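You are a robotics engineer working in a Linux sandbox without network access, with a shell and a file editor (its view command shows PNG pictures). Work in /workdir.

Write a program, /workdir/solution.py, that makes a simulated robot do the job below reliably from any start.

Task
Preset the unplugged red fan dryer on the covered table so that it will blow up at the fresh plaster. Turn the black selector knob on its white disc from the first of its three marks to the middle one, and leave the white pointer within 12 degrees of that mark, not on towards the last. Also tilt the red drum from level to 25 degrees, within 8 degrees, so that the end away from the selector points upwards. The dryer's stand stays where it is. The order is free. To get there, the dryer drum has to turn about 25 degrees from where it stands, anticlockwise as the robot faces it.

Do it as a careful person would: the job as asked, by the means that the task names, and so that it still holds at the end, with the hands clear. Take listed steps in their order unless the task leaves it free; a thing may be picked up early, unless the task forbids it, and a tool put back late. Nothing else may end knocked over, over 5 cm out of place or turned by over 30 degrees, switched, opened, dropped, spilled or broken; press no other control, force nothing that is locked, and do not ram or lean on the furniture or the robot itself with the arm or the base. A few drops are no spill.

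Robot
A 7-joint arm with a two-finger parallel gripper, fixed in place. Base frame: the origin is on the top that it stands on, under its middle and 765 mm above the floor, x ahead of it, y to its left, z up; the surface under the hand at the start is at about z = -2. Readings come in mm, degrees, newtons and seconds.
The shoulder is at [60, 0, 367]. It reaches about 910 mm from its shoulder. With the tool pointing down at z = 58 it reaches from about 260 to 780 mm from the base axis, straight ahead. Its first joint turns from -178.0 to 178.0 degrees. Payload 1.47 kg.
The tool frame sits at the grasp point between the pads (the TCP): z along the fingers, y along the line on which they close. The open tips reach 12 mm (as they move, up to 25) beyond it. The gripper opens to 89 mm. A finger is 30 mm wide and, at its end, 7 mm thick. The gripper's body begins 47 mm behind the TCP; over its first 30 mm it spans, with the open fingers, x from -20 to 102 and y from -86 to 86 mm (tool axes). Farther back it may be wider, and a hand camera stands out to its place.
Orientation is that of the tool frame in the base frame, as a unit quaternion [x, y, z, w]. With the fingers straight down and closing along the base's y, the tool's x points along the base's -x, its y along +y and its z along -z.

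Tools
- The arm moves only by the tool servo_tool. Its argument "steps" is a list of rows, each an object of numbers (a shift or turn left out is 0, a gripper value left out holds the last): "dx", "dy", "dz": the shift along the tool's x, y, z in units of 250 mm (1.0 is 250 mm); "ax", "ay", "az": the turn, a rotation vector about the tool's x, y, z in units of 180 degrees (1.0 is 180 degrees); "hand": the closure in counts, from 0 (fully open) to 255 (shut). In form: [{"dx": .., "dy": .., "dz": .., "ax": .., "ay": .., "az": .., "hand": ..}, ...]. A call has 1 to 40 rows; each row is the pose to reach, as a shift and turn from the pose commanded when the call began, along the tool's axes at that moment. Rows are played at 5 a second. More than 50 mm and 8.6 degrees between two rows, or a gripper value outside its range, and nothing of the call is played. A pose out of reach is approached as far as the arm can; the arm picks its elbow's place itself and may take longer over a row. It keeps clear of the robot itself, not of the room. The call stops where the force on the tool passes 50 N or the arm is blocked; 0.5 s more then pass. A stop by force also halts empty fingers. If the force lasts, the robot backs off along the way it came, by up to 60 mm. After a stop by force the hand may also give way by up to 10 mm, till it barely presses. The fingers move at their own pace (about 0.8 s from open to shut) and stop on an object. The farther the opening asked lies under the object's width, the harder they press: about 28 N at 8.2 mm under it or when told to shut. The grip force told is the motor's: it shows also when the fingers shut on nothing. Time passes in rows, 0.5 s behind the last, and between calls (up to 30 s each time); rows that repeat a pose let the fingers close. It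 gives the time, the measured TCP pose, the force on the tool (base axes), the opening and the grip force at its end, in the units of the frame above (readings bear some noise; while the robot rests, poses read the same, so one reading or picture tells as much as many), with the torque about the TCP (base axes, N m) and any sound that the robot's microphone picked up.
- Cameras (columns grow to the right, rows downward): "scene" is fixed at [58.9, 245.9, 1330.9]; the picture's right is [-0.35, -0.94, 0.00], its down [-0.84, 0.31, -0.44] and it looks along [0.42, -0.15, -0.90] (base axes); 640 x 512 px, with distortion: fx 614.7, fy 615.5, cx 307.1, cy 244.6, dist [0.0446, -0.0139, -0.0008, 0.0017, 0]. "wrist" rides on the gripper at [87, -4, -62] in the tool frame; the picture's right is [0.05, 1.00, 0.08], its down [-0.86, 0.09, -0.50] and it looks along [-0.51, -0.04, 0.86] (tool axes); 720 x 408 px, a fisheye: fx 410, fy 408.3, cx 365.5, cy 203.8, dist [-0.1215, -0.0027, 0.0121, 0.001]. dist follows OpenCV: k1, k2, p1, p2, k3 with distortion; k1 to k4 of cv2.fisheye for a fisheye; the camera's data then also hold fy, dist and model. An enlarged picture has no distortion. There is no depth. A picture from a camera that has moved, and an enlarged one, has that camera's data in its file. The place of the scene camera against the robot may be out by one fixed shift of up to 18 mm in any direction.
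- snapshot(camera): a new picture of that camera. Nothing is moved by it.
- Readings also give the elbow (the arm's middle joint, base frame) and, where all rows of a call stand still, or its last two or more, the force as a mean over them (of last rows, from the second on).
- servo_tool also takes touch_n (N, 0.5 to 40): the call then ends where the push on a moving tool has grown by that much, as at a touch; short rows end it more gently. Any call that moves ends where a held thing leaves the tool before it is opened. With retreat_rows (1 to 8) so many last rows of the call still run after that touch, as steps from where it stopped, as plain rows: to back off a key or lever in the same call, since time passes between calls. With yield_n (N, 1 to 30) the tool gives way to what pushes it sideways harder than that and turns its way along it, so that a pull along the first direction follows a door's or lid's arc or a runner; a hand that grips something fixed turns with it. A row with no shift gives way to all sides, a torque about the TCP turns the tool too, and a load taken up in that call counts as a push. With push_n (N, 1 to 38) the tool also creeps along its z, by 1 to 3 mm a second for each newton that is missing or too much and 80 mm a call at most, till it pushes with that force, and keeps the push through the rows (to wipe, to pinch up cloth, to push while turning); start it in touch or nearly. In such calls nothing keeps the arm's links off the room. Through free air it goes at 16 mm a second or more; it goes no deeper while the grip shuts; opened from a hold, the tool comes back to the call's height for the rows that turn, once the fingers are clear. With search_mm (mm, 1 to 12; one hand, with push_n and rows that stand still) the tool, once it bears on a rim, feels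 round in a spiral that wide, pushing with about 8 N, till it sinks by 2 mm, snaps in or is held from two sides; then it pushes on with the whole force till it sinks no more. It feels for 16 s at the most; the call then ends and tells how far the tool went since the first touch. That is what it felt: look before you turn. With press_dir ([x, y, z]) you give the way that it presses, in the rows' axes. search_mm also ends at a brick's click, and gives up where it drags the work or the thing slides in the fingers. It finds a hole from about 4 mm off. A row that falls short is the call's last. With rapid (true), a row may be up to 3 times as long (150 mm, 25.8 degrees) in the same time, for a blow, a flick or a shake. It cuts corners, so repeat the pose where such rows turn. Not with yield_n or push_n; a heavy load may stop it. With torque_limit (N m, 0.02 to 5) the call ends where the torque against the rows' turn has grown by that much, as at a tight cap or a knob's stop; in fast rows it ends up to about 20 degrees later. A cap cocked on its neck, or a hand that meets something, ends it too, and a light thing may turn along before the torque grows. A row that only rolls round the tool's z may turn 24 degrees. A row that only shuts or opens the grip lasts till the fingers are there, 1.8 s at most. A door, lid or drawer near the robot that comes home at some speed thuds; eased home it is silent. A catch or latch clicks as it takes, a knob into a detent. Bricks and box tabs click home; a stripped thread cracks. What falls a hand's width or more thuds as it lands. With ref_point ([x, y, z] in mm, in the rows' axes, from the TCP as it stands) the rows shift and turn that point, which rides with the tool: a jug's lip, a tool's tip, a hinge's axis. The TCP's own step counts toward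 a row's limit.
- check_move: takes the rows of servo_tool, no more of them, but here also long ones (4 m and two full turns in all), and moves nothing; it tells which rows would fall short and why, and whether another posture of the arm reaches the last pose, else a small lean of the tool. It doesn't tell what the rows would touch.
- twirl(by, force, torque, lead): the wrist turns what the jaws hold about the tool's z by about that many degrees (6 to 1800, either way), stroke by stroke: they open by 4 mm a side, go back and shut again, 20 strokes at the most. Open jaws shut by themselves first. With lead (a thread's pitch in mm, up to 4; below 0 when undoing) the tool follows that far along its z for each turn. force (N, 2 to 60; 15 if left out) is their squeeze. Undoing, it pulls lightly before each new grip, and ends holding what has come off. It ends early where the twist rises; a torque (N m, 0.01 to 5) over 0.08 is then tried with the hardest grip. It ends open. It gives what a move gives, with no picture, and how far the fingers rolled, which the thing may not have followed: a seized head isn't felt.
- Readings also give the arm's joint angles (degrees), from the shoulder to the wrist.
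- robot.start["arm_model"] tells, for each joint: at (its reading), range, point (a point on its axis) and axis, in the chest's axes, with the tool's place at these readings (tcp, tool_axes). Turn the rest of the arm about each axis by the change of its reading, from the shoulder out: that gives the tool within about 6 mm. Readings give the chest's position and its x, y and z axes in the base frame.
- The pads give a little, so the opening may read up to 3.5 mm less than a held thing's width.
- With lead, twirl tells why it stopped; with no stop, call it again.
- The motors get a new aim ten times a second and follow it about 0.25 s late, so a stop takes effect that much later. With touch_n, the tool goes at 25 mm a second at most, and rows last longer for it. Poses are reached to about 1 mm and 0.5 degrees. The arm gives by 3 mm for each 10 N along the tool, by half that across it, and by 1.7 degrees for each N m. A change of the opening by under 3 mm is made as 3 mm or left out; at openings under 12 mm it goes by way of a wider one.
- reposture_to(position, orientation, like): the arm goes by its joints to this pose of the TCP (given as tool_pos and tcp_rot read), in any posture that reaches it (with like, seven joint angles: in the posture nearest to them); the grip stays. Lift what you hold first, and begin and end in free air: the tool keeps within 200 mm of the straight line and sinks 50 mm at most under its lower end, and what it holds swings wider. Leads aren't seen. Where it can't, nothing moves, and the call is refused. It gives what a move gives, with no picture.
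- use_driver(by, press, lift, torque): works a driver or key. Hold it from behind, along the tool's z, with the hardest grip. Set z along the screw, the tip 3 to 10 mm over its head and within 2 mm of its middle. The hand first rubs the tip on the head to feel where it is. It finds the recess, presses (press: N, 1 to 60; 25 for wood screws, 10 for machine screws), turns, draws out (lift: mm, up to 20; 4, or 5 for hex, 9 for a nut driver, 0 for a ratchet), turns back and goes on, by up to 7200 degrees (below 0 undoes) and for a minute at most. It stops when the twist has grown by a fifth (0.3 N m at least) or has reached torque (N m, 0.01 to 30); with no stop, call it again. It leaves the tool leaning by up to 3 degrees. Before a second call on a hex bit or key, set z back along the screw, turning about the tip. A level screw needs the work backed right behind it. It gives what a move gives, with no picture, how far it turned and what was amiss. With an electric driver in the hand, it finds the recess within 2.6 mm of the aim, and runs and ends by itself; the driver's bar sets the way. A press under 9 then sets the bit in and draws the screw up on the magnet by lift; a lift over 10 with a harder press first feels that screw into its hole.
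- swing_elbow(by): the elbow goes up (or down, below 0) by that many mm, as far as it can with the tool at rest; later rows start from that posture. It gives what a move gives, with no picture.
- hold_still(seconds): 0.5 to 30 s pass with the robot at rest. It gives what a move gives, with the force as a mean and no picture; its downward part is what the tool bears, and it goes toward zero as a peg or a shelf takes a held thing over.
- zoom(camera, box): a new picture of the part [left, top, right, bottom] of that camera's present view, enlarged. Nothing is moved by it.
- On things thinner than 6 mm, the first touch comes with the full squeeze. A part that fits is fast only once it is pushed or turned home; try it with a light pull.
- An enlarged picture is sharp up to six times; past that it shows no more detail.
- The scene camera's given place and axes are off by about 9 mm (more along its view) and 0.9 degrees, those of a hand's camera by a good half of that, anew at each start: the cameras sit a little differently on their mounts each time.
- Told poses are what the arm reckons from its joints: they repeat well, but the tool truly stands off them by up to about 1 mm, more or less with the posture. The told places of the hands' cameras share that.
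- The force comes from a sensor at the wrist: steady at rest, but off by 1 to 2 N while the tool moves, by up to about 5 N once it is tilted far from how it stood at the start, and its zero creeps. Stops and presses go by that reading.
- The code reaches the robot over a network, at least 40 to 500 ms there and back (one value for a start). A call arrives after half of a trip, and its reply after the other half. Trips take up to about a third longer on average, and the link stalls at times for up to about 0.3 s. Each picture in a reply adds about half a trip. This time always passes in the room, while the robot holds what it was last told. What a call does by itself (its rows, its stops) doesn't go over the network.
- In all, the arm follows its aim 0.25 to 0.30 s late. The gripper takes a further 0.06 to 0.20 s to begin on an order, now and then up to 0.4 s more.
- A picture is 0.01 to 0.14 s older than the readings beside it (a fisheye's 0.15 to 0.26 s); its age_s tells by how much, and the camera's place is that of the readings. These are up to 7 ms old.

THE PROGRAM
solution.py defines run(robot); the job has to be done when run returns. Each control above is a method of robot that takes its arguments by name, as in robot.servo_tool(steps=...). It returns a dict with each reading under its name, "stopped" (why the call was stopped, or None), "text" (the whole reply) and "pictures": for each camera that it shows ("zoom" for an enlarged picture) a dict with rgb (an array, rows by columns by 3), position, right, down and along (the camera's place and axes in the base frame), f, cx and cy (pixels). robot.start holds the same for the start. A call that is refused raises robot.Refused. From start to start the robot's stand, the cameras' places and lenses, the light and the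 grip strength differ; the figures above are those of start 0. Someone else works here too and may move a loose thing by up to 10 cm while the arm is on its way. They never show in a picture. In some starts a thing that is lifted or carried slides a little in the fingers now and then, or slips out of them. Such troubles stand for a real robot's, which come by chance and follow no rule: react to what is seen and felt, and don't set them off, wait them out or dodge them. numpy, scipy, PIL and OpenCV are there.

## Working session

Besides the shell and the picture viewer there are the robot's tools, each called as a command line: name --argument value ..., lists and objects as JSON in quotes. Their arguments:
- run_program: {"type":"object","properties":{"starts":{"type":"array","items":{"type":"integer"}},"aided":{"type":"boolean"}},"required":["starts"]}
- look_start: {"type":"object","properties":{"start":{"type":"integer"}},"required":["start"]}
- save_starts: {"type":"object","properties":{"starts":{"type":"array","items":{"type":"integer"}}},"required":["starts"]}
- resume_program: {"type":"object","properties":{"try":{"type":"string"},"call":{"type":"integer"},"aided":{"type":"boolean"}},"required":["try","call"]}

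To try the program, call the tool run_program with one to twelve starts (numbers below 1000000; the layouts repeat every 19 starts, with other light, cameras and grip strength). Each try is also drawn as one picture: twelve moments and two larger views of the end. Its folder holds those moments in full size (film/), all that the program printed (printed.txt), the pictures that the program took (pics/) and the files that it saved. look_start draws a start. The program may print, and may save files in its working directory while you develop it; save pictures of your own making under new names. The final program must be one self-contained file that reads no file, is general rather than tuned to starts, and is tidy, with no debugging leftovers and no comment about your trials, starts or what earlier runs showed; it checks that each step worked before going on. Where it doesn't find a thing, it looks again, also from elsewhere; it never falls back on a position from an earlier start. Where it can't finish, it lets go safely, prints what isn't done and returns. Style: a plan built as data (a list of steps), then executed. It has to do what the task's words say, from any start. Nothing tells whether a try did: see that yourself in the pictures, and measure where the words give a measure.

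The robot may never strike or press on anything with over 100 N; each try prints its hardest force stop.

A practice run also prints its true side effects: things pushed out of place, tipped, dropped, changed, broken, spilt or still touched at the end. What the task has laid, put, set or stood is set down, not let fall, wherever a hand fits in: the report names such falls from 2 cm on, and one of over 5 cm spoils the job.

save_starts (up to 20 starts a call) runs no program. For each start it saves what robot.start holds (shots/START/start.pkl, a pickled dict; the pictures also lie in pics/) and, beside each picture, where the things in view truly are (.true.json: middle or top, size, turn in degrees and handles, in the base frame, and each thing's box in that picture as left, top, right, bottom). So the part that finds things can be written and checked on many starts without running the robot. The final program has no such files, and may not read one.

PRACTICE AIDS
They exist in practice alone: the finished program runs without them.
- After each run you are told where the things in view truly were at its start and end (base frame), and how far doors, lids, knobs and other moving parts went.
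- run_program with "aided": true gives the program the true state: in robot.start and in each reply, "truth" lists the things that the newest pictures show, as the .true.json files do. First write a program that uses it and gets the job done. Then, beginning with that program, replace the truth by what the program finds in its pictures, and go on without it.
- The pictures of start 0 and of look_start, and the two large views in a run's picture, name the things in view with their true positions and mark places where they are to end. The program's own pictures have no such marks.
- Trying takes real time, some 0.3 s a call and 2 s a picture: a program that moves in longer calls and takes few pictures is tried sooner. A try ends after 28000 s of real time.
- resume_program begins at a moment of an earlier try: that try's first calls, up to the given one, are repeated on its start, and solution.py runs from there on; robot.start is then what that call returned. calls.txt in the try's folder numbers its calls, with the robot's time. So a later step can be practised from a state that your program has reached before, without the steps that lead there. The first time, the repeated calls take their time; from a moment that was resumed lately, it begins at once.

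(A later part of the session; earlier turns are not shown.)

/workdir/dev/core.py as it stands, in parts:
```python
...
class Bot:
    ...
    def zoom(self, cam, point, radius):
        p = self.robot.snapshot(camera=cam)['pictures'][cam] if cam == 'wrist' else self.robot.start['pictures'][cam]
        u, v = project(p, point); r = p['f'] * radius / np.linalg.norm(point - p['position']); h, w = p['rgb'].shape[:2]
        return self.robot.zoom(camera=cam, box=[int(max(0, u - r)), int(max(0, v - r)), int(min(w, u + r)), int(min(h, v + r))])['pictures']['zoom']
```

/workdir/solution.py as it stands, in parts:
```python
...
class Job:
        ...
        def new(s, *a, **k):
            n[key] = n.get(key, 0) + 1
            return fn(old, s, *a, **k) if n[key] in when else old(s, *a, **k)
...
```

run_program --starts '[15,16,112,113,2,18]'

```text
start 15: the program ran to its end; ended at 30 s after 14 calls; force stops 0; side effects: none; picture: runs/023_start15/film.png
truly, at the start (base frame, mm): dryer dial middle [338.0, 340.0, 128.0], turned to 0.0 degrees (shut 0.0, open 140.0); dryer drum middle [439.0, 240.0, 414.0], turned to 0.0 degrees (shut 0.0, open 40.0)
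truly, at the end (base frame, mm): dryer dial middle [338.0, 340.0, 128.0], turned to 0.0 degrees (shut 0.0, open 140.0); dryer drum middle [439.0, 240.0, 414.0], turned to 0.0 degrees (shut 0.0, open 40.0)
truly, parts that move: dryer dial turns from 0 (shut) to 140 (open) degrees: 0 at the start, 0 to 0 on the way, 0 at the end; dryer drum turns from 0 (shut) to 40 (open) degrees: 0 at the start, 0 to 0 on the way, 0 at the end
CASE never
While trying to find the dryer and read its selector: the dryer is nowhere to be seen.
While trying to find the dryer and read its selector: the dryer is nowhere to be seen.
While trying to find the dryer and read its selector: the dryer is nowhere to be seen.
While trying to find the dryer and read its selector: the dryer is nowhere to be seen.
Not done: find the dryer and read its selector; turn the knob to the middle mark; tilt the drum up
| room 0 F open/shut [0.9, 0.0] [] [] dev [0] free-air F 0 cpu 0

start 16: the program ran to its end; ended at 83 s after 66 calls; force stops 0; side effects: none; picture: runs/023_start16/film.png
truly, at the start (base frame, mm): dryer dial middle [417.0, 268.0, 128.0], turned to 0.0 degrees (shut 0.0, open 140.0); dryer drum middle [498.0, 151.0, 413.0], turned to 0.0 degrees (shut 0.0, open 40.0); dryer fan middle [499.0, 161.0, 413.0], turned to -0.0 degrees (shut 0.0, open 360.0)
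truly, at the end (base frame, mm): dryer dial middle [417.0, 268.0, 128.0], turned to 0.0 degrees (shut 0.0, open 140.0); dryer drum middle [498.0, 151.0, 413.0], turned to 0.0 degrees (shut 0.0, open 40.0); dryer fan middle [499.0, 161.0, 413.0], turned to -0.0 degrees (shut 0.0, open 360.0); fan dryer cord middle [374.0, 300.0, 1.0]; fan dryer middle [498.0, 151.0, 219.0], turned -5.0 degrees
truly, parts that move: dryer dial turns from 0 (shut) to 140 (open) degrees: 0 at the start, 0 to 0 on the way, 0 at the end; dryer drum turns from 0 (shut) to 40 (open) degrees: 0 at the start, 0 to 0 on the way, 0 at the end; dryer fan turns from 0 (shut) to 360 (open) degrees: -0 at the start, -0 to -0 on the way, -0 at the end
CASE nodisc
While trying to find the dryer and read its selector: the pictures don't show the dryer as expected.
While trying to find the dryer and read its selector: the pictures don't show the dryer as expected.
While trying to find the dryer and read its selector: the pictures don't show the dryer as expected.
While trying to find the dryer and read its selector: the pictures don't show the dryer as expected.
Not done: find the dryer and read its selector; turn the knob to the middle mark; tilt the drum up
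r78 r85 r85 r80 r78 r80 r56 r86 r80 r79 r80 r55 r86 r80 r80 r78 r56 r84 r80 r78 | room [134.4  39.8  50. ] F open/shut [1.0, 0.0] [] [] dev [12, 12, 12, 13] free-air F 1.0 cpu 15

start 112: the program ran to its end; ended at 102 s after 64 calls; force stops 0; side effects: none; picture: runs/023_start112/film.png
truly, at the start (base frame, mm): dryer dial middle [452.0, 338.0, 127.0], turned to 0.0 degrees (shut 0.0, open 140.0); dryer drum middle [534.0, 221.0, 412.0], turned to 0.0 degrees (shut 0.0, open 40.0); dryer fan middle [534.0, 231.0, 412.0], turned to -0.0 degrees (shut 0.0, open 360.0)
truly, at the end (base frame, mm): dryer dial middle [452.0, 338.0, 127.0], turned to 68.7 degrees (shut 0.0, open 140.0); dryer drum middle [534.0, 222.0, 412.0], turned to 24.4 degrees (shut 0.0, open 40.0)
truly, parts that move: dryer dial turns from 0 (shut) to 140 (open) degrees: 0 at the start, 0 to 68.7 on the way, 68.7 at the end; dryer drum turns from 0 (shut) to 40 (open) degrees: 0 at the start, 0 to 24.4 on the way, 24.4 at the end; dryer fan turns from 0 (shut) to 360 (open) degrees: -0 at the start, -0 to -0 on the way, 0 at the end
CASE 
The pointer is 1.4 degrees from the middle mark.
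The drum is tilted by 24.4 degrees.
Done: the selector is on its middle mark, the drum is tilted up and the hand is clear.
r87 r72 r90 i95 i96 i82 i95 r95 r93 | room [34.2 38.5 61. ] F open/shut [0.7, 9.7] [([451.3, 338.4, 128.4], 8.8, 4.5), ('', 15.5, 3.9)] [] dev [14, 15, 16, 23] free-air F 0.7 cpu 8

start 113: the program ran to its end; ended at 101 s after 64 calls; force stops 0; side effects: none; picture: runs/023_start113/film.png
truly, at the start (base frame, mm): dryer dial middle [388.0, 288.0, 129.0], turned to 0.0 degrees (shut 0.0, open 140.0); dryer drum middle [476.0, 177.0, 414.0], turned to 0.0 degrees (shut 0.0, open 40.0)
truly, at the end (base frame, mm): dryer dial middle [388.0, 288.0, 129.0], turned to 69.2 degrees (shut 0.0, open 140.0); dryer drum middle [476.0, 177.0, 414.0], turned to 24.7 degrees (shut 0.0, open 40.0)
truly, parts that move: dryer dial turns from 0 (shut) to 140 (open) degrees: 0 at the start, 0 to 69.2 on the way, 69.2 at the end; dryer drum turns from 0 (shut) to 40 (open) degrees: 0 at the start, 0 to 24.7 on the way, 24.7 at the end; dryer fan turns from 0 (shut) to 360 (open) degrees: -0 at the start, -0 to -0 on the way, 0 at the end
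CASE 
The pointer is 1.1 degrees from the middle mark.
The drum is tilted by 25.1 degrees.
Done: the selector is on its middle mark, the drum is tilted up and the hand is clear.
r96 r81 r88 i95 i95 i80 i96 r81 r94 | room [31.2 37.6 54.8] F open/shut [5.5, 11.9] [([388.5, 288.6, 128.8], 8.7, 7.9), ('', 15.5, 1.5)] [] dev [9, 10, 10, 10] free-air F 5.5 cpu 8

start 2: the program ran to its end; ended at 90 s after 51 calls; force stops 0; side effects: none; picture: runs/023_start2/film.png
truly, at the start (base frame, mm): dryer dial middle [393.0, 295.0, 128.0], turned to 0.0 degrees (shut 0.0, open 140.0); dryer drum middle [496.0, 197.0, 413.0], turned to 0.0 degrees (shut 0.0, open 40.0)
truly, at the end (base frame, mm): dryer dial middle [393.0, 295.0, 128.0], turned to 68.7 degrees (shut 0.0, open 140.0); dryer drum middle [496.0, 197.0, 413.0], turned to 24.8 degrees (shut 0.0, open 40.0)
truly, parts that move: dryer dial turns from 0 (shut) to 140 (open) degrees: 0 at the start, 0 to 68.8 on the way, 68.7 at the end; dryer drum turns from 0 (shut) to 40 (open) degrees: 0 at the start, 0 to 24.8 on the way, 24.8 at the end; dryer fan turns from 0 (shut) to 360 (open) degrees: -0 at the start, -0 to -0 on the way, -0 at the end
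CASE 
The pointer is 1.2 degrees from the middle mark.
The drum is tilted by 25.1 degrees.
Done: the selector is on its middle mark, the drum is tilted up and the hand is clear.
r96 r88 r88 i95 i95 i82 i95 r92 r91 | room [25.3 49.9 69.5] F open/shut [0.7, 7.7] [([393.7, 294.5, 127.3], 9.2, 2.7), ('', 15.6, 2.8)] [] dev [8, 9, 9, 13] free-air F 0.7 cpu 7

start 18: the program ran to its end; ended at 83 s after 54 calls; force stops 0; side effects: none; picture: runs/023_start18/film.png
truly, at the start (base frame, mm): dryer dial middle [388.0, 288.0, 129.0], turned to 0.0 degrees (shut 0.0, open 140.0); dryer drum middle [476.0, 177.0, 414.0], turned to 0.0 degrees (shut 0.0, open 40.0)
truly, at the end (base frame, mm): dryer dial middle [388.0, 288.0, 129.0], turned to 70.1 degrees (shut 0.0, open 140.0); dryer drum middle [476.0, 177.0, 414.0], turned to 24.6 degrees (shut 0.0, open 40.0)
truly, parts that move: dryer dial turns from 0 (shut) to 140 (open) degrees: 0 at the start, 0 to 70.1 on the way, 70.1 at the end; dryer drum turns from 0 (shut) to 40 (open) degrees: 0 at the start, 0 to 24.6 on the way, 24.6 at the end; dryer fan turns from 0 (shut) to 360 (open) degrees: -0 at the start, -0 to -0 on the way, -0 at the end
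CASE 
The pointer is 0.0 degrees from the middle mark.
The drum is tilted by 24.7 degrees.
Done: the selector is on its middle mark, the drum is tilted up and the hand is clear.
r94 r88 r88 i95 i96 i82 i95 r91 r91 | room [29.6 45.  58. ] F open/shut [0.9, 8.2] [([387.8, 288.1, 128.2], 8.8, 1.8), ('', 15.6, 0.5)] [] dev [10, 10, 10, 39] free-air F 0.7 cpu 7
```

```bash
cd /workdir && cp dev/final.py solution.py && diff dev/final_v1.py solution.py; awk 'length>120' solution.py; grep -nE "open\(|pickle|truth|signal|spy|twist|CASE|start [0-9]" solution.py; python3 -m pyflakes solution.py 2>&1 | head -3; python3 -c "import solution; print([s.name for s in solution.PLAN])"; rm -rf __pycache__; md5sum solution.py
```

```text
47c47
< PICTURE_DOUBT = (0.6, 0.6, 0.6, 0.06, 0.06, 0.06)
---
> PICTURE_DOUBT = (0.6, 0.6, 1.5, 0.08, 0.08, 0.08)
303,304c303,306
<         self.chroma = rgb[..., 0] - rgb[..., 1:].max(-1)
<         self.redness = self.chroma / (rgb[..., 0] + 30)
---
>         self.redness = (rgb[..., 0] - rgb[..., 1:].max(-1)) / (rgb[..., 0] + 30)
>         # In glare red pales to orange, so edges are taken from this milder measure.
>         self.chroma = rgb[..., 0] - rgb[..., 1:].mean(-1)
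>         self.warmth = self.chroma / (rgb[..., 0] + 30)
341c343
<         redness, held = sample(self.redness, probes), self.holds(probes)
---
>         warmth, held = sample(self.warmth, probes), self.holds(probes)
344c346
<                  & held[before] & held[after] & (redness[before] > np.maximum(0.22, redness[after] + 0.12)))
---
>                  & held[before] & held[after] & (warmth[before] > np.maximum(0.16, warmth[after] + 0.1)))
python3.13: No module named pyflakes
['raise the hand over the dryer', 'find the dryer and read its selector', 'turn the knob to the middle mark', 'tilt the drum up']
43bdad83f35f5b21767a86421260b614  solution.py
```

run_program --starts '[190000,380001,57002,760003,95004,133005,855006,22807,475008,646009,30410,912011]'

```text
start 190000: the program ran to its end; ended at 100 s after 60 calls; force stops 0; side effects: none; picture: runs/024_start190000/film.png
truly, at the start (base frame, mm): dryer dial middle [376.0, 264.0, 133.0], turned to 0.0 degrees (shut 0.0, open 140.0); dryer drum middle [467.0, 155.0, 419.0], turned to 0.0 degrees (shut 0.0, open 40.0)
truly, at the end (base frame, mm): dryer dial middle [376.0, 264.0, 133.0], turned to 68.9 degrees (shut 0.0, open 140.0); dryer drum middle [467.0, 155.0, 419.0], turned to 24.9 degrees (shut 0.0, open 40.0)
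truly, parts that move: dryer dial turns from 0 (shut) to 140 (open) degrees: 0 at the start, 0 to 68.9 on the way, 68.9 at the end; dryer drum turns from 0 (shut) to 40 (open) degrees: 0 at the start, 0 to 24.9 on the way, 24.9 at the end; dryer fan turns from 0 (shut) to 360 (open) degrees: -0 at the start, -0 to -0 on the way, 0 at the end
The pointer is 1.1 degrees from the middle mark.
The drum is tilted by 25.0 degrees.
Done: the selector is on its middle mark, the drum is tilted up and the hand is clear.

start 380001: the program ran to its end; ended at 82 s after 52 calls; force stops 0; side effects: none; picture: runs/024_start380001/film.png
truly, at the start (base frame, mm): dryer dial middle [462.0, -98.0, 132.0], turned to 0.0 degrees (shut 0.0, open 140.0); dryer drum middle [437.0, -237.0, 417.0], turned to 0.0 degrees (shut 0.0, open 40.0)
truly, at the end (base frame, mm): dryer dial middle [462.0, -98.0, 132.0], turned to 70.0 degrees (shut 0.0, open 140.0); dryer drum middle [437.0, -237.0, 417.0], turned to 25.0 degrees (shut 0.0, open 40.0)
truly, parts that move: dryer dial turns from 0 (shut) to 140 (open) degrees: 0 at the start, 0 to 70 on the way, 70 at the end; dryer drum turns from 0 (shut) to 40 (open) degrees: 0 at the start, 0 to 25 on the way, 25 at the end; dryer fan turns from 0 (shut) to 360 (open) degrees: -0 at the start, -0 to -0 on the way, 0 at the end
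The pointer is 0.7 degrees from the middle mark.
The drum is tilted by 24.9 degrees.
Done: the selector is on its middle mark, the drum is tilted up and the hand is clear.

start 57002: the program ran to its end; ended at 104 s after 61 calls; force stops 0; side effects: none; picture: runs/024_start57002/film.png
truly, at the start (base frame, mm): dryer dial middle [393.0, 295.0, 128.0], turned to 0.0 degrees (shut 0.0, open 140.0); dryer drum middle [496.0, 197.0, 413.0], turned to 0.0 degrees (shut 0.0, open 40.0)
truly, at the end (base frame, mm): dryer dial middle [393.0, 295.0, 128.0], turned to 68.9 degrees (shut 0.0, open 140.0); dryer drum middle [496.0, 197.0, 413.0], turned to 24.8 degrees (shut 0.0, open 40.0)
truly, parts that move: dryer dial turns from 0 (shut) to 140 (open) degrees: 0 at the start, 0 to 68.9 on the way, 68.9 at the end; dryer drum turns from 0 (shut) to 40 (open) degrees: 0 at the start, 0 to 24.8 on the way, 24.8 at the end; dryer fan turns from 0 (shut) to 360 (open) degrees: -0 at the start, -0 to -0 on the way, 0 at the end
The pointer is 1.2 degrees from the middle mark.
The drum is tilted by 25.0 degrees.
Done: the selector is on its middle mark, the drum is tilted up and the hand is clear.

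start 760003: the program ran to its end; ended at 96 s after 53 calls; force stops 0; side effects: none; picture: runs/024_start760003/film.png
truly, at the start (base frame, mm): dryer dial middle [407.0, 359.0, 127.0], turned to 0.0 degrees (shut 0.0, open 140.0); dryer drum middle [499.0, 251.0, 412.0], turned to 0.0 degrees (shut 0.0, open 40.0)
truly, at the end (base frame, mm): dryer dial middle [407.0, 359.0, 127.0], turned to 68.6 degrees (shut 0.0, open 140.0); dryer drum middle [499.0, 251.0, 412.0], turned to 24.7 degrees (shut 0.0, open 40.0)
truly, parts that move: dryer dial turns from 0 (shut) to 140 (open) degrees: 0 at the start, 0 to 68.6 on the way, 68.6 at the end; dryer drum turns from 0 (shut) to 40 (open) degrees: 0 at the start, 0 to 24.7 on the way, 24.7 at the end; dryer fan turns from 0 (shut) to 360 (open) degrees: -0 at the start, -0 to -0 on the way, -0 at the end
The pointer is 2.1 degrees from the middle mark.
The drum is tilted by 24.9 degrees.
Done: the selector is on its middle mark, the drum is tilted up and the hand is clear.

start 95004: the program ran to its end; ended at 97 s after 60 calls; force stops 0; side effects: none; picture: runs/024_start95004/film.png
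truly, at the start (base frame, mm): dryer dial middle [383.0, 412.0, 132.0], turned to 0.0 degrees (shut 0.0, open 140.0); dryer drum middle [485.0, 314.0, 417.0], turned to 0.0 degrees (shut 0.0, open 40.0)
truly, at the end (base frame, mm): dryer dial middle [383.0, 412.0, 132.0], turned to 69.4 degrees (shut 0.0, open 140.0); dryer drum middle [485.0, 314.0, 417.0], turned to 24.5 degrees (shut 0.0, open 40.0)
truly, parts that move: dryer dial turns from 0 (shut) to 140 (open) degrees: 0 at the start, 0 to 69.4 on the way, 69.4 at the end; dryer drum turns from 0 (shut) to 40 (open) degrees: 0 at the start, 0 to 24.5 on the way, 24.5 at the end; dryer fan turns from 0 (shut) to 360 (open) degrees: -0 at the start, -0 to -0 on the way, -0 at the end
The pointer is 1.1 degrees from the middle mark.
The drum is tilted by 24.5 degrees.
Done: the selector is on its middle mark, the drum is tilted up and the hand is clear.

start 133005: the program ran to its end; ended at 84 s after 51 calls; force stops 0; side effects: none; picture: runs/024_start133005/film.png
truly, at the start (base frame, mm): dryer dial middle [396.0, 267.0, 126.0], turned to 0.0 degrees (shut 0.0, open 140.0); dryer drum middle [482.0, 154.0, 411.0], turned to 0.0 degrees (shut 0.0, open 40.0)
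truly, at the end (base frame, mm): dryer dial middle [396.0, 267.0, 126.0], turned to 69.5 degrees (shut 0.0, open 140.0); dryer drum middle [482.0, 154.0, 411.0], turned to 24.3 degrees (shut 0.0, open 40.0); dryer fan middle [483.0, 163.0, 406.0], turned to -0.0 degrees (shut 0.0, open 360.0)
truly, parts that move: dryer dial turns from 0 (shut) to 140 (open) degrees: 0 at the start, 0 to 69.5 on the way, 69.5 at the end; dryer drum turns from 0 (shut) to 40 (open) degrees: 0 at the start, 0 to 24.3 on the way, 24.3 at the end; dryer fan turns from 0 (shut) to 360 (open) degrees: -0 at the start, -0 to -0 on the way, -0 at the end
The pointer is 0.8 degrees from the middle mark.
The drum is tilted by 24.5 degrees.
Done: the selector is on its middle mark, the drum is tilted up and the hand is clear.

start 855006: the program ran to its end; ended at 105 s after 52 calls; force stops 0; side effects: none; picture: runs/024_start855006/film.png
truly, at the start (base frame, mm): dryer dial middle [458.0, 166.0, 133.0], turned to 0.0 degrees (shut 0.0, open 140.0); dryer drum middle [537.0, 47.0, 418.0], turned to 0.0 degrees (shut 0.0, open 40.0)
truly, at the end (base frame, mm): dryer dial middle [458.0, 166.0, 133.0], turned to 69.6 degrees (shut 0.0, open 140.0); dryer drum middle [537.0, 47.0, 418.0], turned to 25.1 degrees (shut 0.0, open 40.0)
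truly, parts that move: dryer dial turns from 0 (shut) to 140 (open) degrees: 0 at the start, 0 to 69.6 on the way, 69.6 at the end; dryer drum turns from 0 (shut) to 40 (open) degrees: 0 at the start, 0 to 25.1 on the way, 25.1 at the end; dryer fan turns from 0 (shut) to 360 (open) degrees: -0 at the start, -0 to -0 on the way, -0 at the end
The pointer is 1.0 degrees from the middle mark.
The drum is tilted by 25.2 degrees.
Done: the selector is on its middle mark, the drum is tilted up and the hand is clear.

start 22807: the program ran to its end; ended at 115 s after 60 calls; force stops 0; side effects: none; picture: runs/024_start22807/film.png
truly, at the start (base frame, mm): dryer dial middle [548.0, -18.0, 132.0], turned to 0.0 degrees (shut 0.0, open 140.0); dryer drum middle [525.0, -158.0, 417.0], turned to 0.0 degrees (shut 0.0, open 40.0)
truly, at the end (base frame, mm): dryer dial middle [548.0, -18.0, 132.0], turned to 69.5 degrees (shut 0.0, open 140.0); dryer drum middle [526.0, -158.0, 417.0], turned to 25.0 degrees (shut 0.0, open 40.0)
truly, parts that move: dryer dial turns from 0 (shut) to 140 (open) degrees: 0 at the start, 0 to 69.5 on the way, 69.5 at the end; dryer drum turns from 0 (shut) to 40 (open) degrees: 0 at the start, 0 to 25 on the way, 25 at the end; dryer fan turns from 0 (shut) to 360 (open) degrees: -0 at the start, -0 to -0 on the way, -0 at the end
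The pointer is 0.5 degrees from the middle mark.
The drum is tilted by 25.1 degrees.
Done: the selector is on its middle mark, the drum is tilted up and the hand is clear.

start 475008: the program ran to its end; ended at 106 s after 60 calls; force stops 0; side effects: none; picture: runs/024_start475008/film.png
truly, at the start (base frame, mm): dryer dial middle [403.0, 225.0, 129.0], turned to 0.0 degrees (shut 0.0, open 140.0); dryer drum middle [486.0, 110.0, 414.0], turned to 0.0 degrees (shut 0.0, open 40.0)
truly, at the end (base frame, mm): dryer dial middle [403.0, 225.0, 129.0], turned to 69.2 degrees (shut 0.0, open 140.0); dryer drum middle [486.0, 111.0, 414.0], turned to 24.8 degrees (shut 0.0, open 40.0)
truly, parts that move: dryer dial turns from 0 (shut) to 140 (open) degrees: 0 at the start, 0 to 69.2 on the way, 69.2 at the end; dryer drum turns from 0 (shut) to 40 (open) degrees: 0 at the start, 0 to 24.8 on the way, 24.8 at the end; dryer fan turns from 0 (shut) to 360 (open) degrees: -0 at the start, -0 to -0 on the way, 0 at the end
The pointer is 0.6 degrees from the middle mark.
The drum is tilted by 24.9 degrees.
Done: the selector is on its middle mark, the drum is tilted up and the hand is clear.

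start 646009: the program ran to its end; ended at 107 s after 69 calls; force stops 0; side effects: none; picture: runs/024_start646009/film.png
truly, at the start (base frame, mm): dryer dial middle [312.0, 430.0, 126.0], turned to 0.0 degrees (shut 0.0, open 140.0); dryer drum middle [412.0, 328.0, 411.0], turned to 0.0 degrees (shut 0.0, open 40.0); dryer fan middle [411.0, 338.0, 411.0], turned to 0.0 degrees (shut 0.0, open 360.0)
truly, at the end (base frame, mm): dryer dial middle [312.0, 430.0, 126.0], turned to 69.5 degrees (shut 0.0, open 140.0); dryer drum middle [412.0, 328.0, 411.0], turned to 24.7 degrees (shut 0.0, open 40.0); dryer fan middle [411.0, 337.0, 407.0], turned to -0.0 degrees (shut 0.0, open 360.0)
truly, parts that move: dryer dial turns from 0 (shut) to 140 (open) degrees: 0 at the start, 0 to 69.5 on the way, 69.5 at the end; dryer drum turns from 0 (shut) to 40 (open) degrees: 0 at the start, 0 to 24.7 on the way, 24.7 at the end; dryer fan turns from 0 (shut) to 360 (open) degrees: 0 at the start, 0 to 0 on the way, -0 at the end
The pointer is 1.0 degrees from the middle mark.
The drum is tilted by 24.7 degrees.
Done: the selector is on its middle mark, the drum is tilted up and the hand is clear.

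start 30410: the program ran to its end; ended at 78 s after 51 calls; force stops 0; side effects: none; picture: runs/024_start30410/film.png
truly, at the start (base frame, mm): dryer dial middle [459.0, -105.0, 132.0], turned to 0.0 degrees (shut 0.0, open 140.0); dryer drum middle [435.0, -245.0, 417.0], turned to 0.0 degrees (shut 0.0, open 40.0)
truly, at the end (base frame, mm): dryer dial middle [459.0, -105.0, 132.0], turned to 69.3 degrees (shut 0.0, open 140.0); dryer drum middle [435.0, -245.0, 417.0], turned to 24.9 degrees (shut 0.0, open 40.0)
truly, parts that move: dryer dial turns from 0 (shut) to 140 (open) degrees: 0 at the start, 0 to 69.3 on the way, 69.3 at the end; dryer drum turns from 0 (shut) to 40 (open) degrees: 0 at the start, 0 to 24.9 on the way, 24.9 at the end; dryer fan turns from 0 (shut) to 360 (open) degrees: -0 at the start, -0 to -0 on the way, 0 at the end
The pointer is 0.7 degrees from the middle mark.
The drum is tilted by 24.9 degrees.
Done: the selector is on its middle mark, the drum is tilted up and the hand is clear.

start 912011: the program ran to its end; ended at 92 s after 59 calls; force stops 0; side effects: none; picture: runs/024_start912011/film.png
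truly, at the start (base frame, mm): dryer dial middle [525.0, 28.0, 129.0], turned to 0.0 degrees (shut 0.0, open 140.0); dryer drum middle [512.0, -114.0, 414.0], turned to 0.0 degrees (shut 0.0, open 40.0)
truly, at the end (base frame, mm): dryer dial middle [525.0, 28.0, 129.0], turned to 69.1 degrees (shut 0.0, open 140.0); dryer drum middle [512.0, -114.0, 414.0], turned to 25.0 degrees (shut 0.0, open 40.0)
truly, parts that move: dryer dial turns from 0 (shut) to 140 (open) degrees: 0 at the start, 0 to 69.2 on the way, 69.1 at the end; dryer drum turns from 0 (shut) to 40 (open) degrees: 0 at the start, 0 to 25 on the way, 25 at the end; dryer fan turns from 0 (shut) to 360 (open) degrees: -0 at the start, -0 to -0 on the way, -0 at the end
The pointer is 0.8 degrees from the middle mark.
The drum is tilted by 25.1 degrees.
Done: the selector is on its middle mark, the drum is tilted up and the hand is clear.
```

run_program --starts '[209012,418013,627014,836015,114016,323017,532018,741009,950004,171013,266017,361009]'

```text
start 209012: the program ran to its end; ended at 100 s after 53 calls; force stops 0; side effects: none; picture: runs/025_start209012/film.png
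truly, at the start (base frame, mm): dryer dial middle [392.0, 294.0, 130.0], turned to 0.0 degrees (shut 0.0, open 140.0); dryer drum middle [478.0, 181.0, 416.0], turned to 0.0 degrees (shut 0.0, open 40.0)
truly, at the end (base frame, mm): dryer dial middle [392.0, 294.0, 130.0], turned to 69.1 degrees (shut 0.0, open 140.0); dryer drum middle [478.0, 181.0, 416.0], turned to 25.3 degrees (shut 0.0, open 40.0)
truly, parts that move: dryer dial turns from 0 (shut) to 140 (open) degrees: 0 at the start, 0 to 69.1 on the way, 69.1 at the end; dryer drum turns from 0 (shut) to 40 (open) degrees: 0 at the start, 0 to 25.3 on the way, 25.3 at the end; dryer fan turns from 0 (shut) to 360 (open) degrees: -0 at the start, -0 to -0 on the way, 0 at the end
The pointer is 1.2 degrees from the middle mark.
The drum is tilted by 25.5 degrees.
Done: the selector is on its middle mark, the drum is tilted up and the hand is clear.

start 418013: the program ran to its end; ended at 91 s after 56 calls; force stops 0; side effects: none; picture: runs/025_start418013/film.png
truly, at the start (base frame, mm): dryer dial middle [338.0, -325.0, 125.0], turned to 0.0 degrees (shut 0.0, open 140.0); dryer drum middle [236.0, -424.0, 411.0], turned to 0.0 degrees (shut 0.0, open 40.0)
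truly, at the end (base frame, mm): dryer dial middle [338.0, -325.0, 125.0], turned to 69.9 degrees (shut 0.0, open 140.0); dryer drum middle [236.0, -424.0, 411.0], turned to 24.1 degrees (shut 0.0, open 40.0)
truly, parts that move: dryer dial turns from 0 (shut) to 140 (open) degrees: 0 at the start, 0 to 69.9 on the way, 69.9 at the end; dryer drum turns from 0 (shut) to 40 (open) degrees: 0 at the start, 0 to 24.1 on the way, 24.1 at the end; dryer fan turns from 0 (shut) to 360 (open) degrees: -0 at the start, -0 to -0 on the way, -0 at the end
The pointer is 0.8 degrees from the middle mark.
The drum is tilted by 24.0 degrees.
Done: the selector is on its middle mark, the drum is tilted up and the hand is clear.

start 627014: the program ran to its end; ended at 92 s after 56 calls; force stops 0; side effects: none; picture: runs/025_start627014/film.png
truly, at the start (base frame, mm): dryer dial middle [550.0, -40.0, 127.0], turned to 0.0 degrees (shut 0.0, open 140.0); dryer drum middle [531.0, -181.0, 412.0], turned to 0.0 degrees (shut 0.0, open 40.0)
truly, at the end (base frame, mm): dryer dial middle [550.0, -40.0, 127.0], turned to 69.1 degrees (shut 0.0, open 140.0); dryer drum middle [531.0, -181.0, 412.0], turned to 24.5 degrees (shut 0.0, open 40.0)
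truly, parts that move: dryer dial turns from 0 (shut) to 140 (open) degrees: 0 at the start, 0 to 69.1 on the way, 69.1 at the end; dryer drum turns from 0 (shut) to 40 (open) degrees: 0 at the start, 0 to 24.5 on the way, 24.5 at the end; dryer fan turns from 0 (shut) to 360 (open) degrees: -0 at the start, -0 to -0 on the way, 0 at the end
The pointer is 1.0 degrees from the middle mark.
The drum is tilted by 24.6 degrees.
Done: the selector is on its middle mark, the drum is tilted up and the hand is clear.

start 836015: the program ran to its end; ended at 100 s after 56 calls; force stops 0; side effects: none; picture: runs/025_start836015/film.png
truly, at the start (base frame, mm): dryer dial middle [338.0, 340.0, 128.0], turned to 0.0 degrees (shut 0.0, open 140.0); dryer drum middle [439.0, 240.0, 414.0], turned to 0.0 degrees (shut 0.0, open 40.0)
truly, at the end (base frame, mm): dryer dial middle [338.0, 340.0, 128.0], turned to 69.3 degrees (shut 0.0, open 140.0); dryer drum middle [439.0, 241.0, 414.0], turned to 24.3 degrees (shut 0.0, open 40.0)
truly, parts that move: dryer dial turns from 0 (shut) to 140 (open) degrees: 0 at the start, 0 to 69.3 on the way, 69.3 at the end; dryer drum turns from 0 (shut) to 40 (open) degrees: 0 at the start, 0 to 24.3 on the way, 24.3 at the end; dryer fan turns from 0 (shut) to 360 (open) degrees: -0 at the start, -0 to -0 on the way, -0 at the end
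The pointer is 0.6 degrees from the middle mark.
The drum is tilted by 24.3 degrees.
Done: the selector is on its middle mark, the drum is tilted up and the hand is clear.

start 114016: the program ran to its end; ended at 111 s after 65 calls; force stops 0; side effects: none; picture: runs/025_start114016/film.png
truly, at the start (base frame, mm): dryer dial middle [417.0, 268.0, 128.0], turned to 0.0 degrees (shut 0.0, open 140.0); dryer drum middle [498.0, 151.0, 413.0], turned to 0.0 degrees (shut 0.0, open 40.0)
truly, at the end (base frame, mm): dryer dial middle [417.0, 268.0, 128.0], turned to 69.0 degrees (shut 0.0, open 140.0); dryer drum middle [498.0, 152.0, 413.0], turned to 24.6 degrees (shut 0.0, open 40.0)
truly, parts that move: dryer dial turns from 0 (shut) to 140 (open) degrees: 0 at the start, 0 to 69 on the way, 69 at the end; dryer drum turns from 0 (shut) to 40 (open) degrees: 0 at the start, 0 to 24.6 on the way, 24.6 at the end; dryer fan turns from 0 (shut) to 360 (open) degrees: -0 at the start, -0 to -0 on the way, -0 at the end
The pointer is 1.0 degrees from the middle mark.
The drum is tilted by 24.6 degrees.
Done: the selector is on its middle mark, the drum is tilted up and the hand is clear.

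start 323017: the program ran to its end; ended at 96 s after 65 calls; force stops 0; side effects: none; picture: runs/025_start323017/film.png
truly, at the start (base frame, mm): dryer dial middle [452.0, 338.0, 127.0], turned to 0.0 degrees (shut 0.0, open 140.0); dryer drum middle [534.0, 221.0, 412.0], turned to 0.0 degrees (shut 0.0, open 40.0); dryer fan middle [534.0, 231.0, 412.0], turned to -0.0 degrees (shut 0.0, open 360.0)
truly, at the end (base frame, mm): dryer dial middle [452.0, 338.0, 127.0], turned to 68.9 degrees (shut 0.0, open 140.0); dryer drum middle [534.0, 222.0, 412.0], turned to 24.6 degrees (shut 0.0, open 40.0)
truly, parts that move: dryer dial turns from 0 (shut) to 140 (open) degrees: 0 at the start, 0 to 68.9 on the way, 68.9 at the end; dryer drum turns from 0 (shut) to 40 (open) degrees: 0 at the start, 0 to 24.6 on the way, 24.6 at the end; dryer fan turns from 0 (shut) to 360 (open) degrees: -0 at the start, -0 to -0 on the way, 0 at the end
The pointer is 1.4 degrees from the middle mark.
The drum is tilted by 24.6 degrees.
Done: the selector is on its middle mark, the drum is tilted up and the hand is clear.

start 532018: the program ran to its end; ended at 98 s after 61 calls; force stops 0; side effects: none; picture: runs/025_start532018/film.png
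truly, at the start (base frame, mm): dryer dial middle [388.0, 288.0, 129.0], turned to 0.0 degrees (shut 0.0, open 140.0); dryer drum middle [476.0, 177.0, 414.0], turned to 0.0 degrees (shut 0.0, open 40.0)
truly, at the end (base frame, mm): dryer dial middle [388.0, 288.0, 129.0], turned to 68.9 degrees (shut 0.0, open 140.0); dryer drum middle [476.0, 177.0, 414.0], turned to 24.6 degrees (shut 0.0, open 40.0)
truly, parts that move: dryer dial turns from 0 (shut) to 140 (open) degrees: 0 at the start, 0 to 68.9 on the way, 68.9 at the end; dryer drum turns from 0 (shut) to 40 (open) degrees: 0 at the start, 0 to 24.6 on the way, 24.6 at the end; dryer fan turns from 0 (shut) to 360 (open) degrees: -0 at the start, -0 to -0 on the way, 0 at the end
The pointer is 1.1 degrees from the middle mark.
The drum is tilted by 24.7 degrees.
Done: the selector is on its middle mark, the drum is tilted up and the hand is clear.

start 741009: the program ran to its end; ended at 107 s after 63 calls; force stops 0; side effects: none; picture: runs/025_start741009/film.png
truly, at the start (base frame, mm): dryer dial middle [312.0, 430.0, 126.0], turned to 0.0 degrees (shut 0.0, open 140.0); dryer drum middle [412.0, 328.0, 411.0], turned to 0.0 degrees (shut 0.0, open 40.0); dryer fan middle [411.0, 338.0, 411.0], turned to 0.0 degrees (shut 0.0, open 360.0)
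truly, at the end (base frame, mm): dryer dial middle [312.0, 430.0, 126.0], turned to 68.9 degrees (shut 0.0, open 140.0); dryer drum middle [412.0, 328.0, 411.0], turned to 24.0 degrees (shut 0.0, open 40.0); dryer fan middle [411.0, 337.0, 407.0], turned to -0.0 degrees (shut 0.0, open 360.0)
truly, parts that move: dryer dial turns from 0 (shut) to 140 (open) degrees: 0 at the start, 0 to 68.9 on the way, 68.9 at the end; dryer drum turns from 0 (shut) to 40 (open) degrees: 0 at the start, 0 to 24 on the way, 24 at the end; dryer fan turns from 0 (shut) to 360 (open) degrees: 0 at the start, 0 to 0 on the way, -0 at the end
The pointer is 1.0 degrees from the middle mark.
The drum is tilted by 24.1 degrees.
Done: the selector is on its middle mark, the drum is tilted up and the hand is clear.

start 950004: the program ran to its end; ended at 116 s after 58 calls; force stops 0; side effects: none; picture: runs/025_start950004/film.png
truly, at the start (base frame, mm): dryer dial middle [383.0, 412.0, 132.0], turned to 0.0 degrees (shut 0.0, open 140.0); dryer drum middle [485.0, 314.0, 417.0], turned to 0.0 degrees (shut 0.0, open 40.0)
truly, at the end (base frame, mm): dryer dial middle [383.0, 412.0, 132.0], turned to 69.1 degrees (shut 0.0, open 140.0); dryer drum middle [485.0, 314.0, 417.0], turned to 24.7 degrees (shut 0.0, open 40.0)
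truly, parts that move: dryer dial turns from 0 (shut) to 140 (open) degrees: 0 at the start, 0 to 69.1 on the way, 69.1 at the end; dryer drum turns from 0 (shut) to 40 (open) degrees: 0 at the start, 0 to 24.7 on the way, 24.7 at the end; dryer fan turns from 0 (shut) to 360 (open) degrees: -0 at the start, -0 to -0 on the way, 0 at the end
The pointer is 0.5 degrees from the middle mark.
The drum is tilted by 24.9 degrees.
Done: the selector is on its middle mark, the drum is tilted up and the hand is clear.

start 171013: the program ran to its end; ended at 97 s after 57 calls; force stops 0; side effects: none; picture: runs/025_start171013/film.png
truly, at the start (base frame, mm): dryer dial middle [338.0, -325.0, 125.0], turned to 0.0 degrees (shut 0.0, open 140.0); dryer drum middle [236.0, -424.0, 411.0], turned to 0.0 degrees (shut 0.0, open 40.0)
truly, at the end (base frame, mm): dryer dial middle [338.0, -325.0, 125.0], turned to 69.3 degrees (shut 0.0, open 140.0); dryer drum middle [236.0, -424.0, 411.0], turned to 24.9 degrees (shut 0.0, open 40.0)
truly, parts that move: dryer dial turns from 0 (shut) to 140 (open) degrees: 0 at the start, 0 to 69.3 on the way, 69.3 at the end; dryer drum turns from 0 (shut) to 40 (open) degrees: 0 at the start, 0 to 24.9 on the way, 24.9 at the end; dryer fan turns from 0 (shut) to 360 (open) degrees: -0 at the start, -0 to -0 on the way, -0 at the end
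The pointer is 0.8 degrees from the middle mark.
The drum is tilted by 25.0 degrees.
Done: the selector is on its middle mark, the drum is tilted up and the hand is clear.

start 266017: the program ran to its end; ended at 104 s after 65 calls; force stops 0; side effects: none; picture: runs/025_start266017/film.png
truly, at the start (base frame, mm): dryer dial middle [452.0, 338.0, 127.0], turned to 0.0 degrees (shut 0.0, open 140.0); dryer drum middle [534.0, 221.0, 412.0], turned to 0.0 degrees (shut 0.0, open 40.0); dryer fan middle [534.0, 231.0, 412.0], turned to -0.0 degrees (shut 0.0, open 360.0)
truly, at the end (base frame, mm): dryer dial middle [452.0, 338.0, 127.0], turned to 69.1 degrees (shut 0.0, open 140.0); dryer drum middle [534.0, 222.0, 412.0], turned to 24.7 degrees (shut 0.0, open 40.0)
truly, parts that move: dryer dial turns from 0 (shut) to 140 (open) degrees: 0 at the start, 0 to 69.1 on the way, 69.1 at the end; dryer drum turns from 0 (shut) to 40 (open) degrees: 0 at the start, 0 to 24.7 on the way, 24.7 at the end; dryer fan turns from 0 (shut) to 360 (open) degrees: -0 at the start, -0 to -0 on the way, -0 at the end
The pointer is 1.1 degrees from the middle mark.
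The drum is tilted by 24.9 degrees.
Done: the selector is on its middle mark, the drum is tilted up and the hand is clear.

start 361009: the program ran to its end; ended at 98 s after 63 calls; force stops 0; side effects: none; picture: runs/025_start361009/film.png
truly, at the start (base frame, mm): dryer dial middle [312.0, 430.0, 126.0], turned to 0.0 degrees (shut 0.0, open 140.0); dryer drum middle [412.0, 328.0, 411.0], turned to 0.0 degrees (shut 0.0, open 40.0); dryer fan middle [411.0, 338.0, 411.0], turned to 0.0 degrees (shut 0.0, open 360.0)
truly, at the end (base frame, mm): dryer dial middle [312.0, 430.0, 126.0], turned to 69.5 degrees (shut 0.0, open 140.0); dryer drum middle [412.0, 328.0, 411.0], turned to 24.1 degrees (shut 0.0, open 40.0)
truly, parts that move: dryer dial turns from 0 (shut) to 140 (open) degrees: 0 at the start, 0 to 69.6 on the way, 69.5 at the end; dryer drum turns from 0 (shut) to 40 (open) degrees: 0 at the start, 0 to 24.1 on the way, 24.1 at the end; dryer fan turns from 0 (shut) to 360 (open) degrees: 0 at the start, 0 to 0 on the way, 0 at the end
The pointer is 0.8 degrees from the middle mark.
The drum is tilted by 24.2 degrees.
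Done: the selector is on its middle mark, the drum is tilted up and the hand is clear.
```

```bash
cd /workdir && md5sum solution.py runs/025_start361009/solution.py && python3 -c "
from PIL import Image
import glob
rs=sorted(glob.glob('runs/02[45]_*')); W=Image.new('RGB',(1440,960))
for i,r in enumerate(rs): W.paste(Image.open(sorted(glob.glob(r+'/pics/*zoom.png'))[-1]).resize((240,240)),(240*(i%6),240*(i//6)))
W.save('dev/a.png'); print(len(rs))"
```

```text
43bdad83f35f5b21767a86421260b614  solution.py
43bdad83f35f5b21767a86421260b614  runs/025_start361009/solution.py
24
```

View /workdir/dev/a.png

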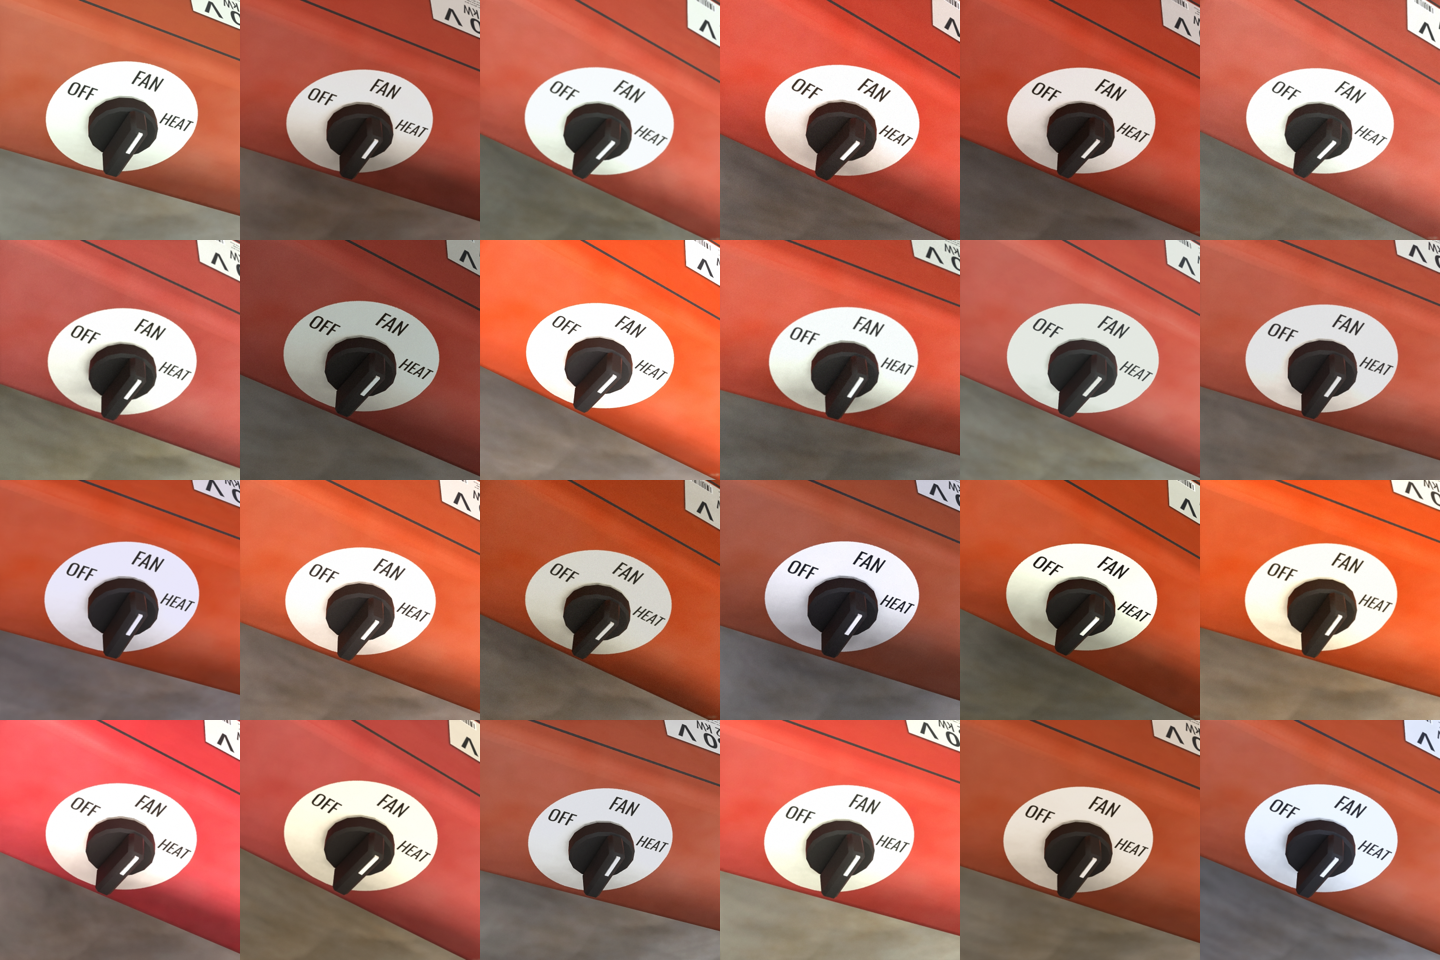

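View /workdir/runs/025_start361009/film.png

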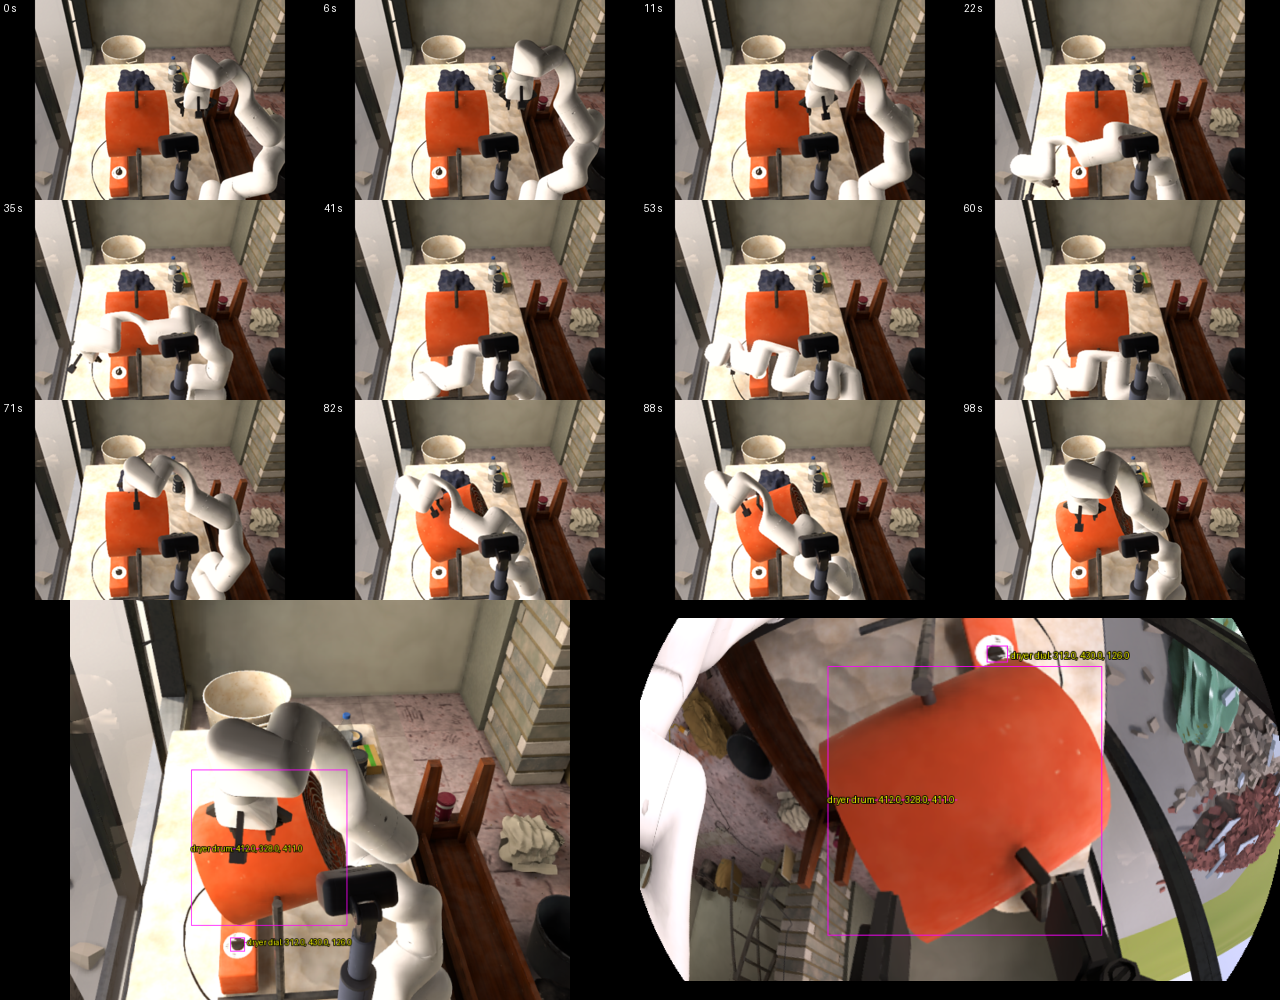

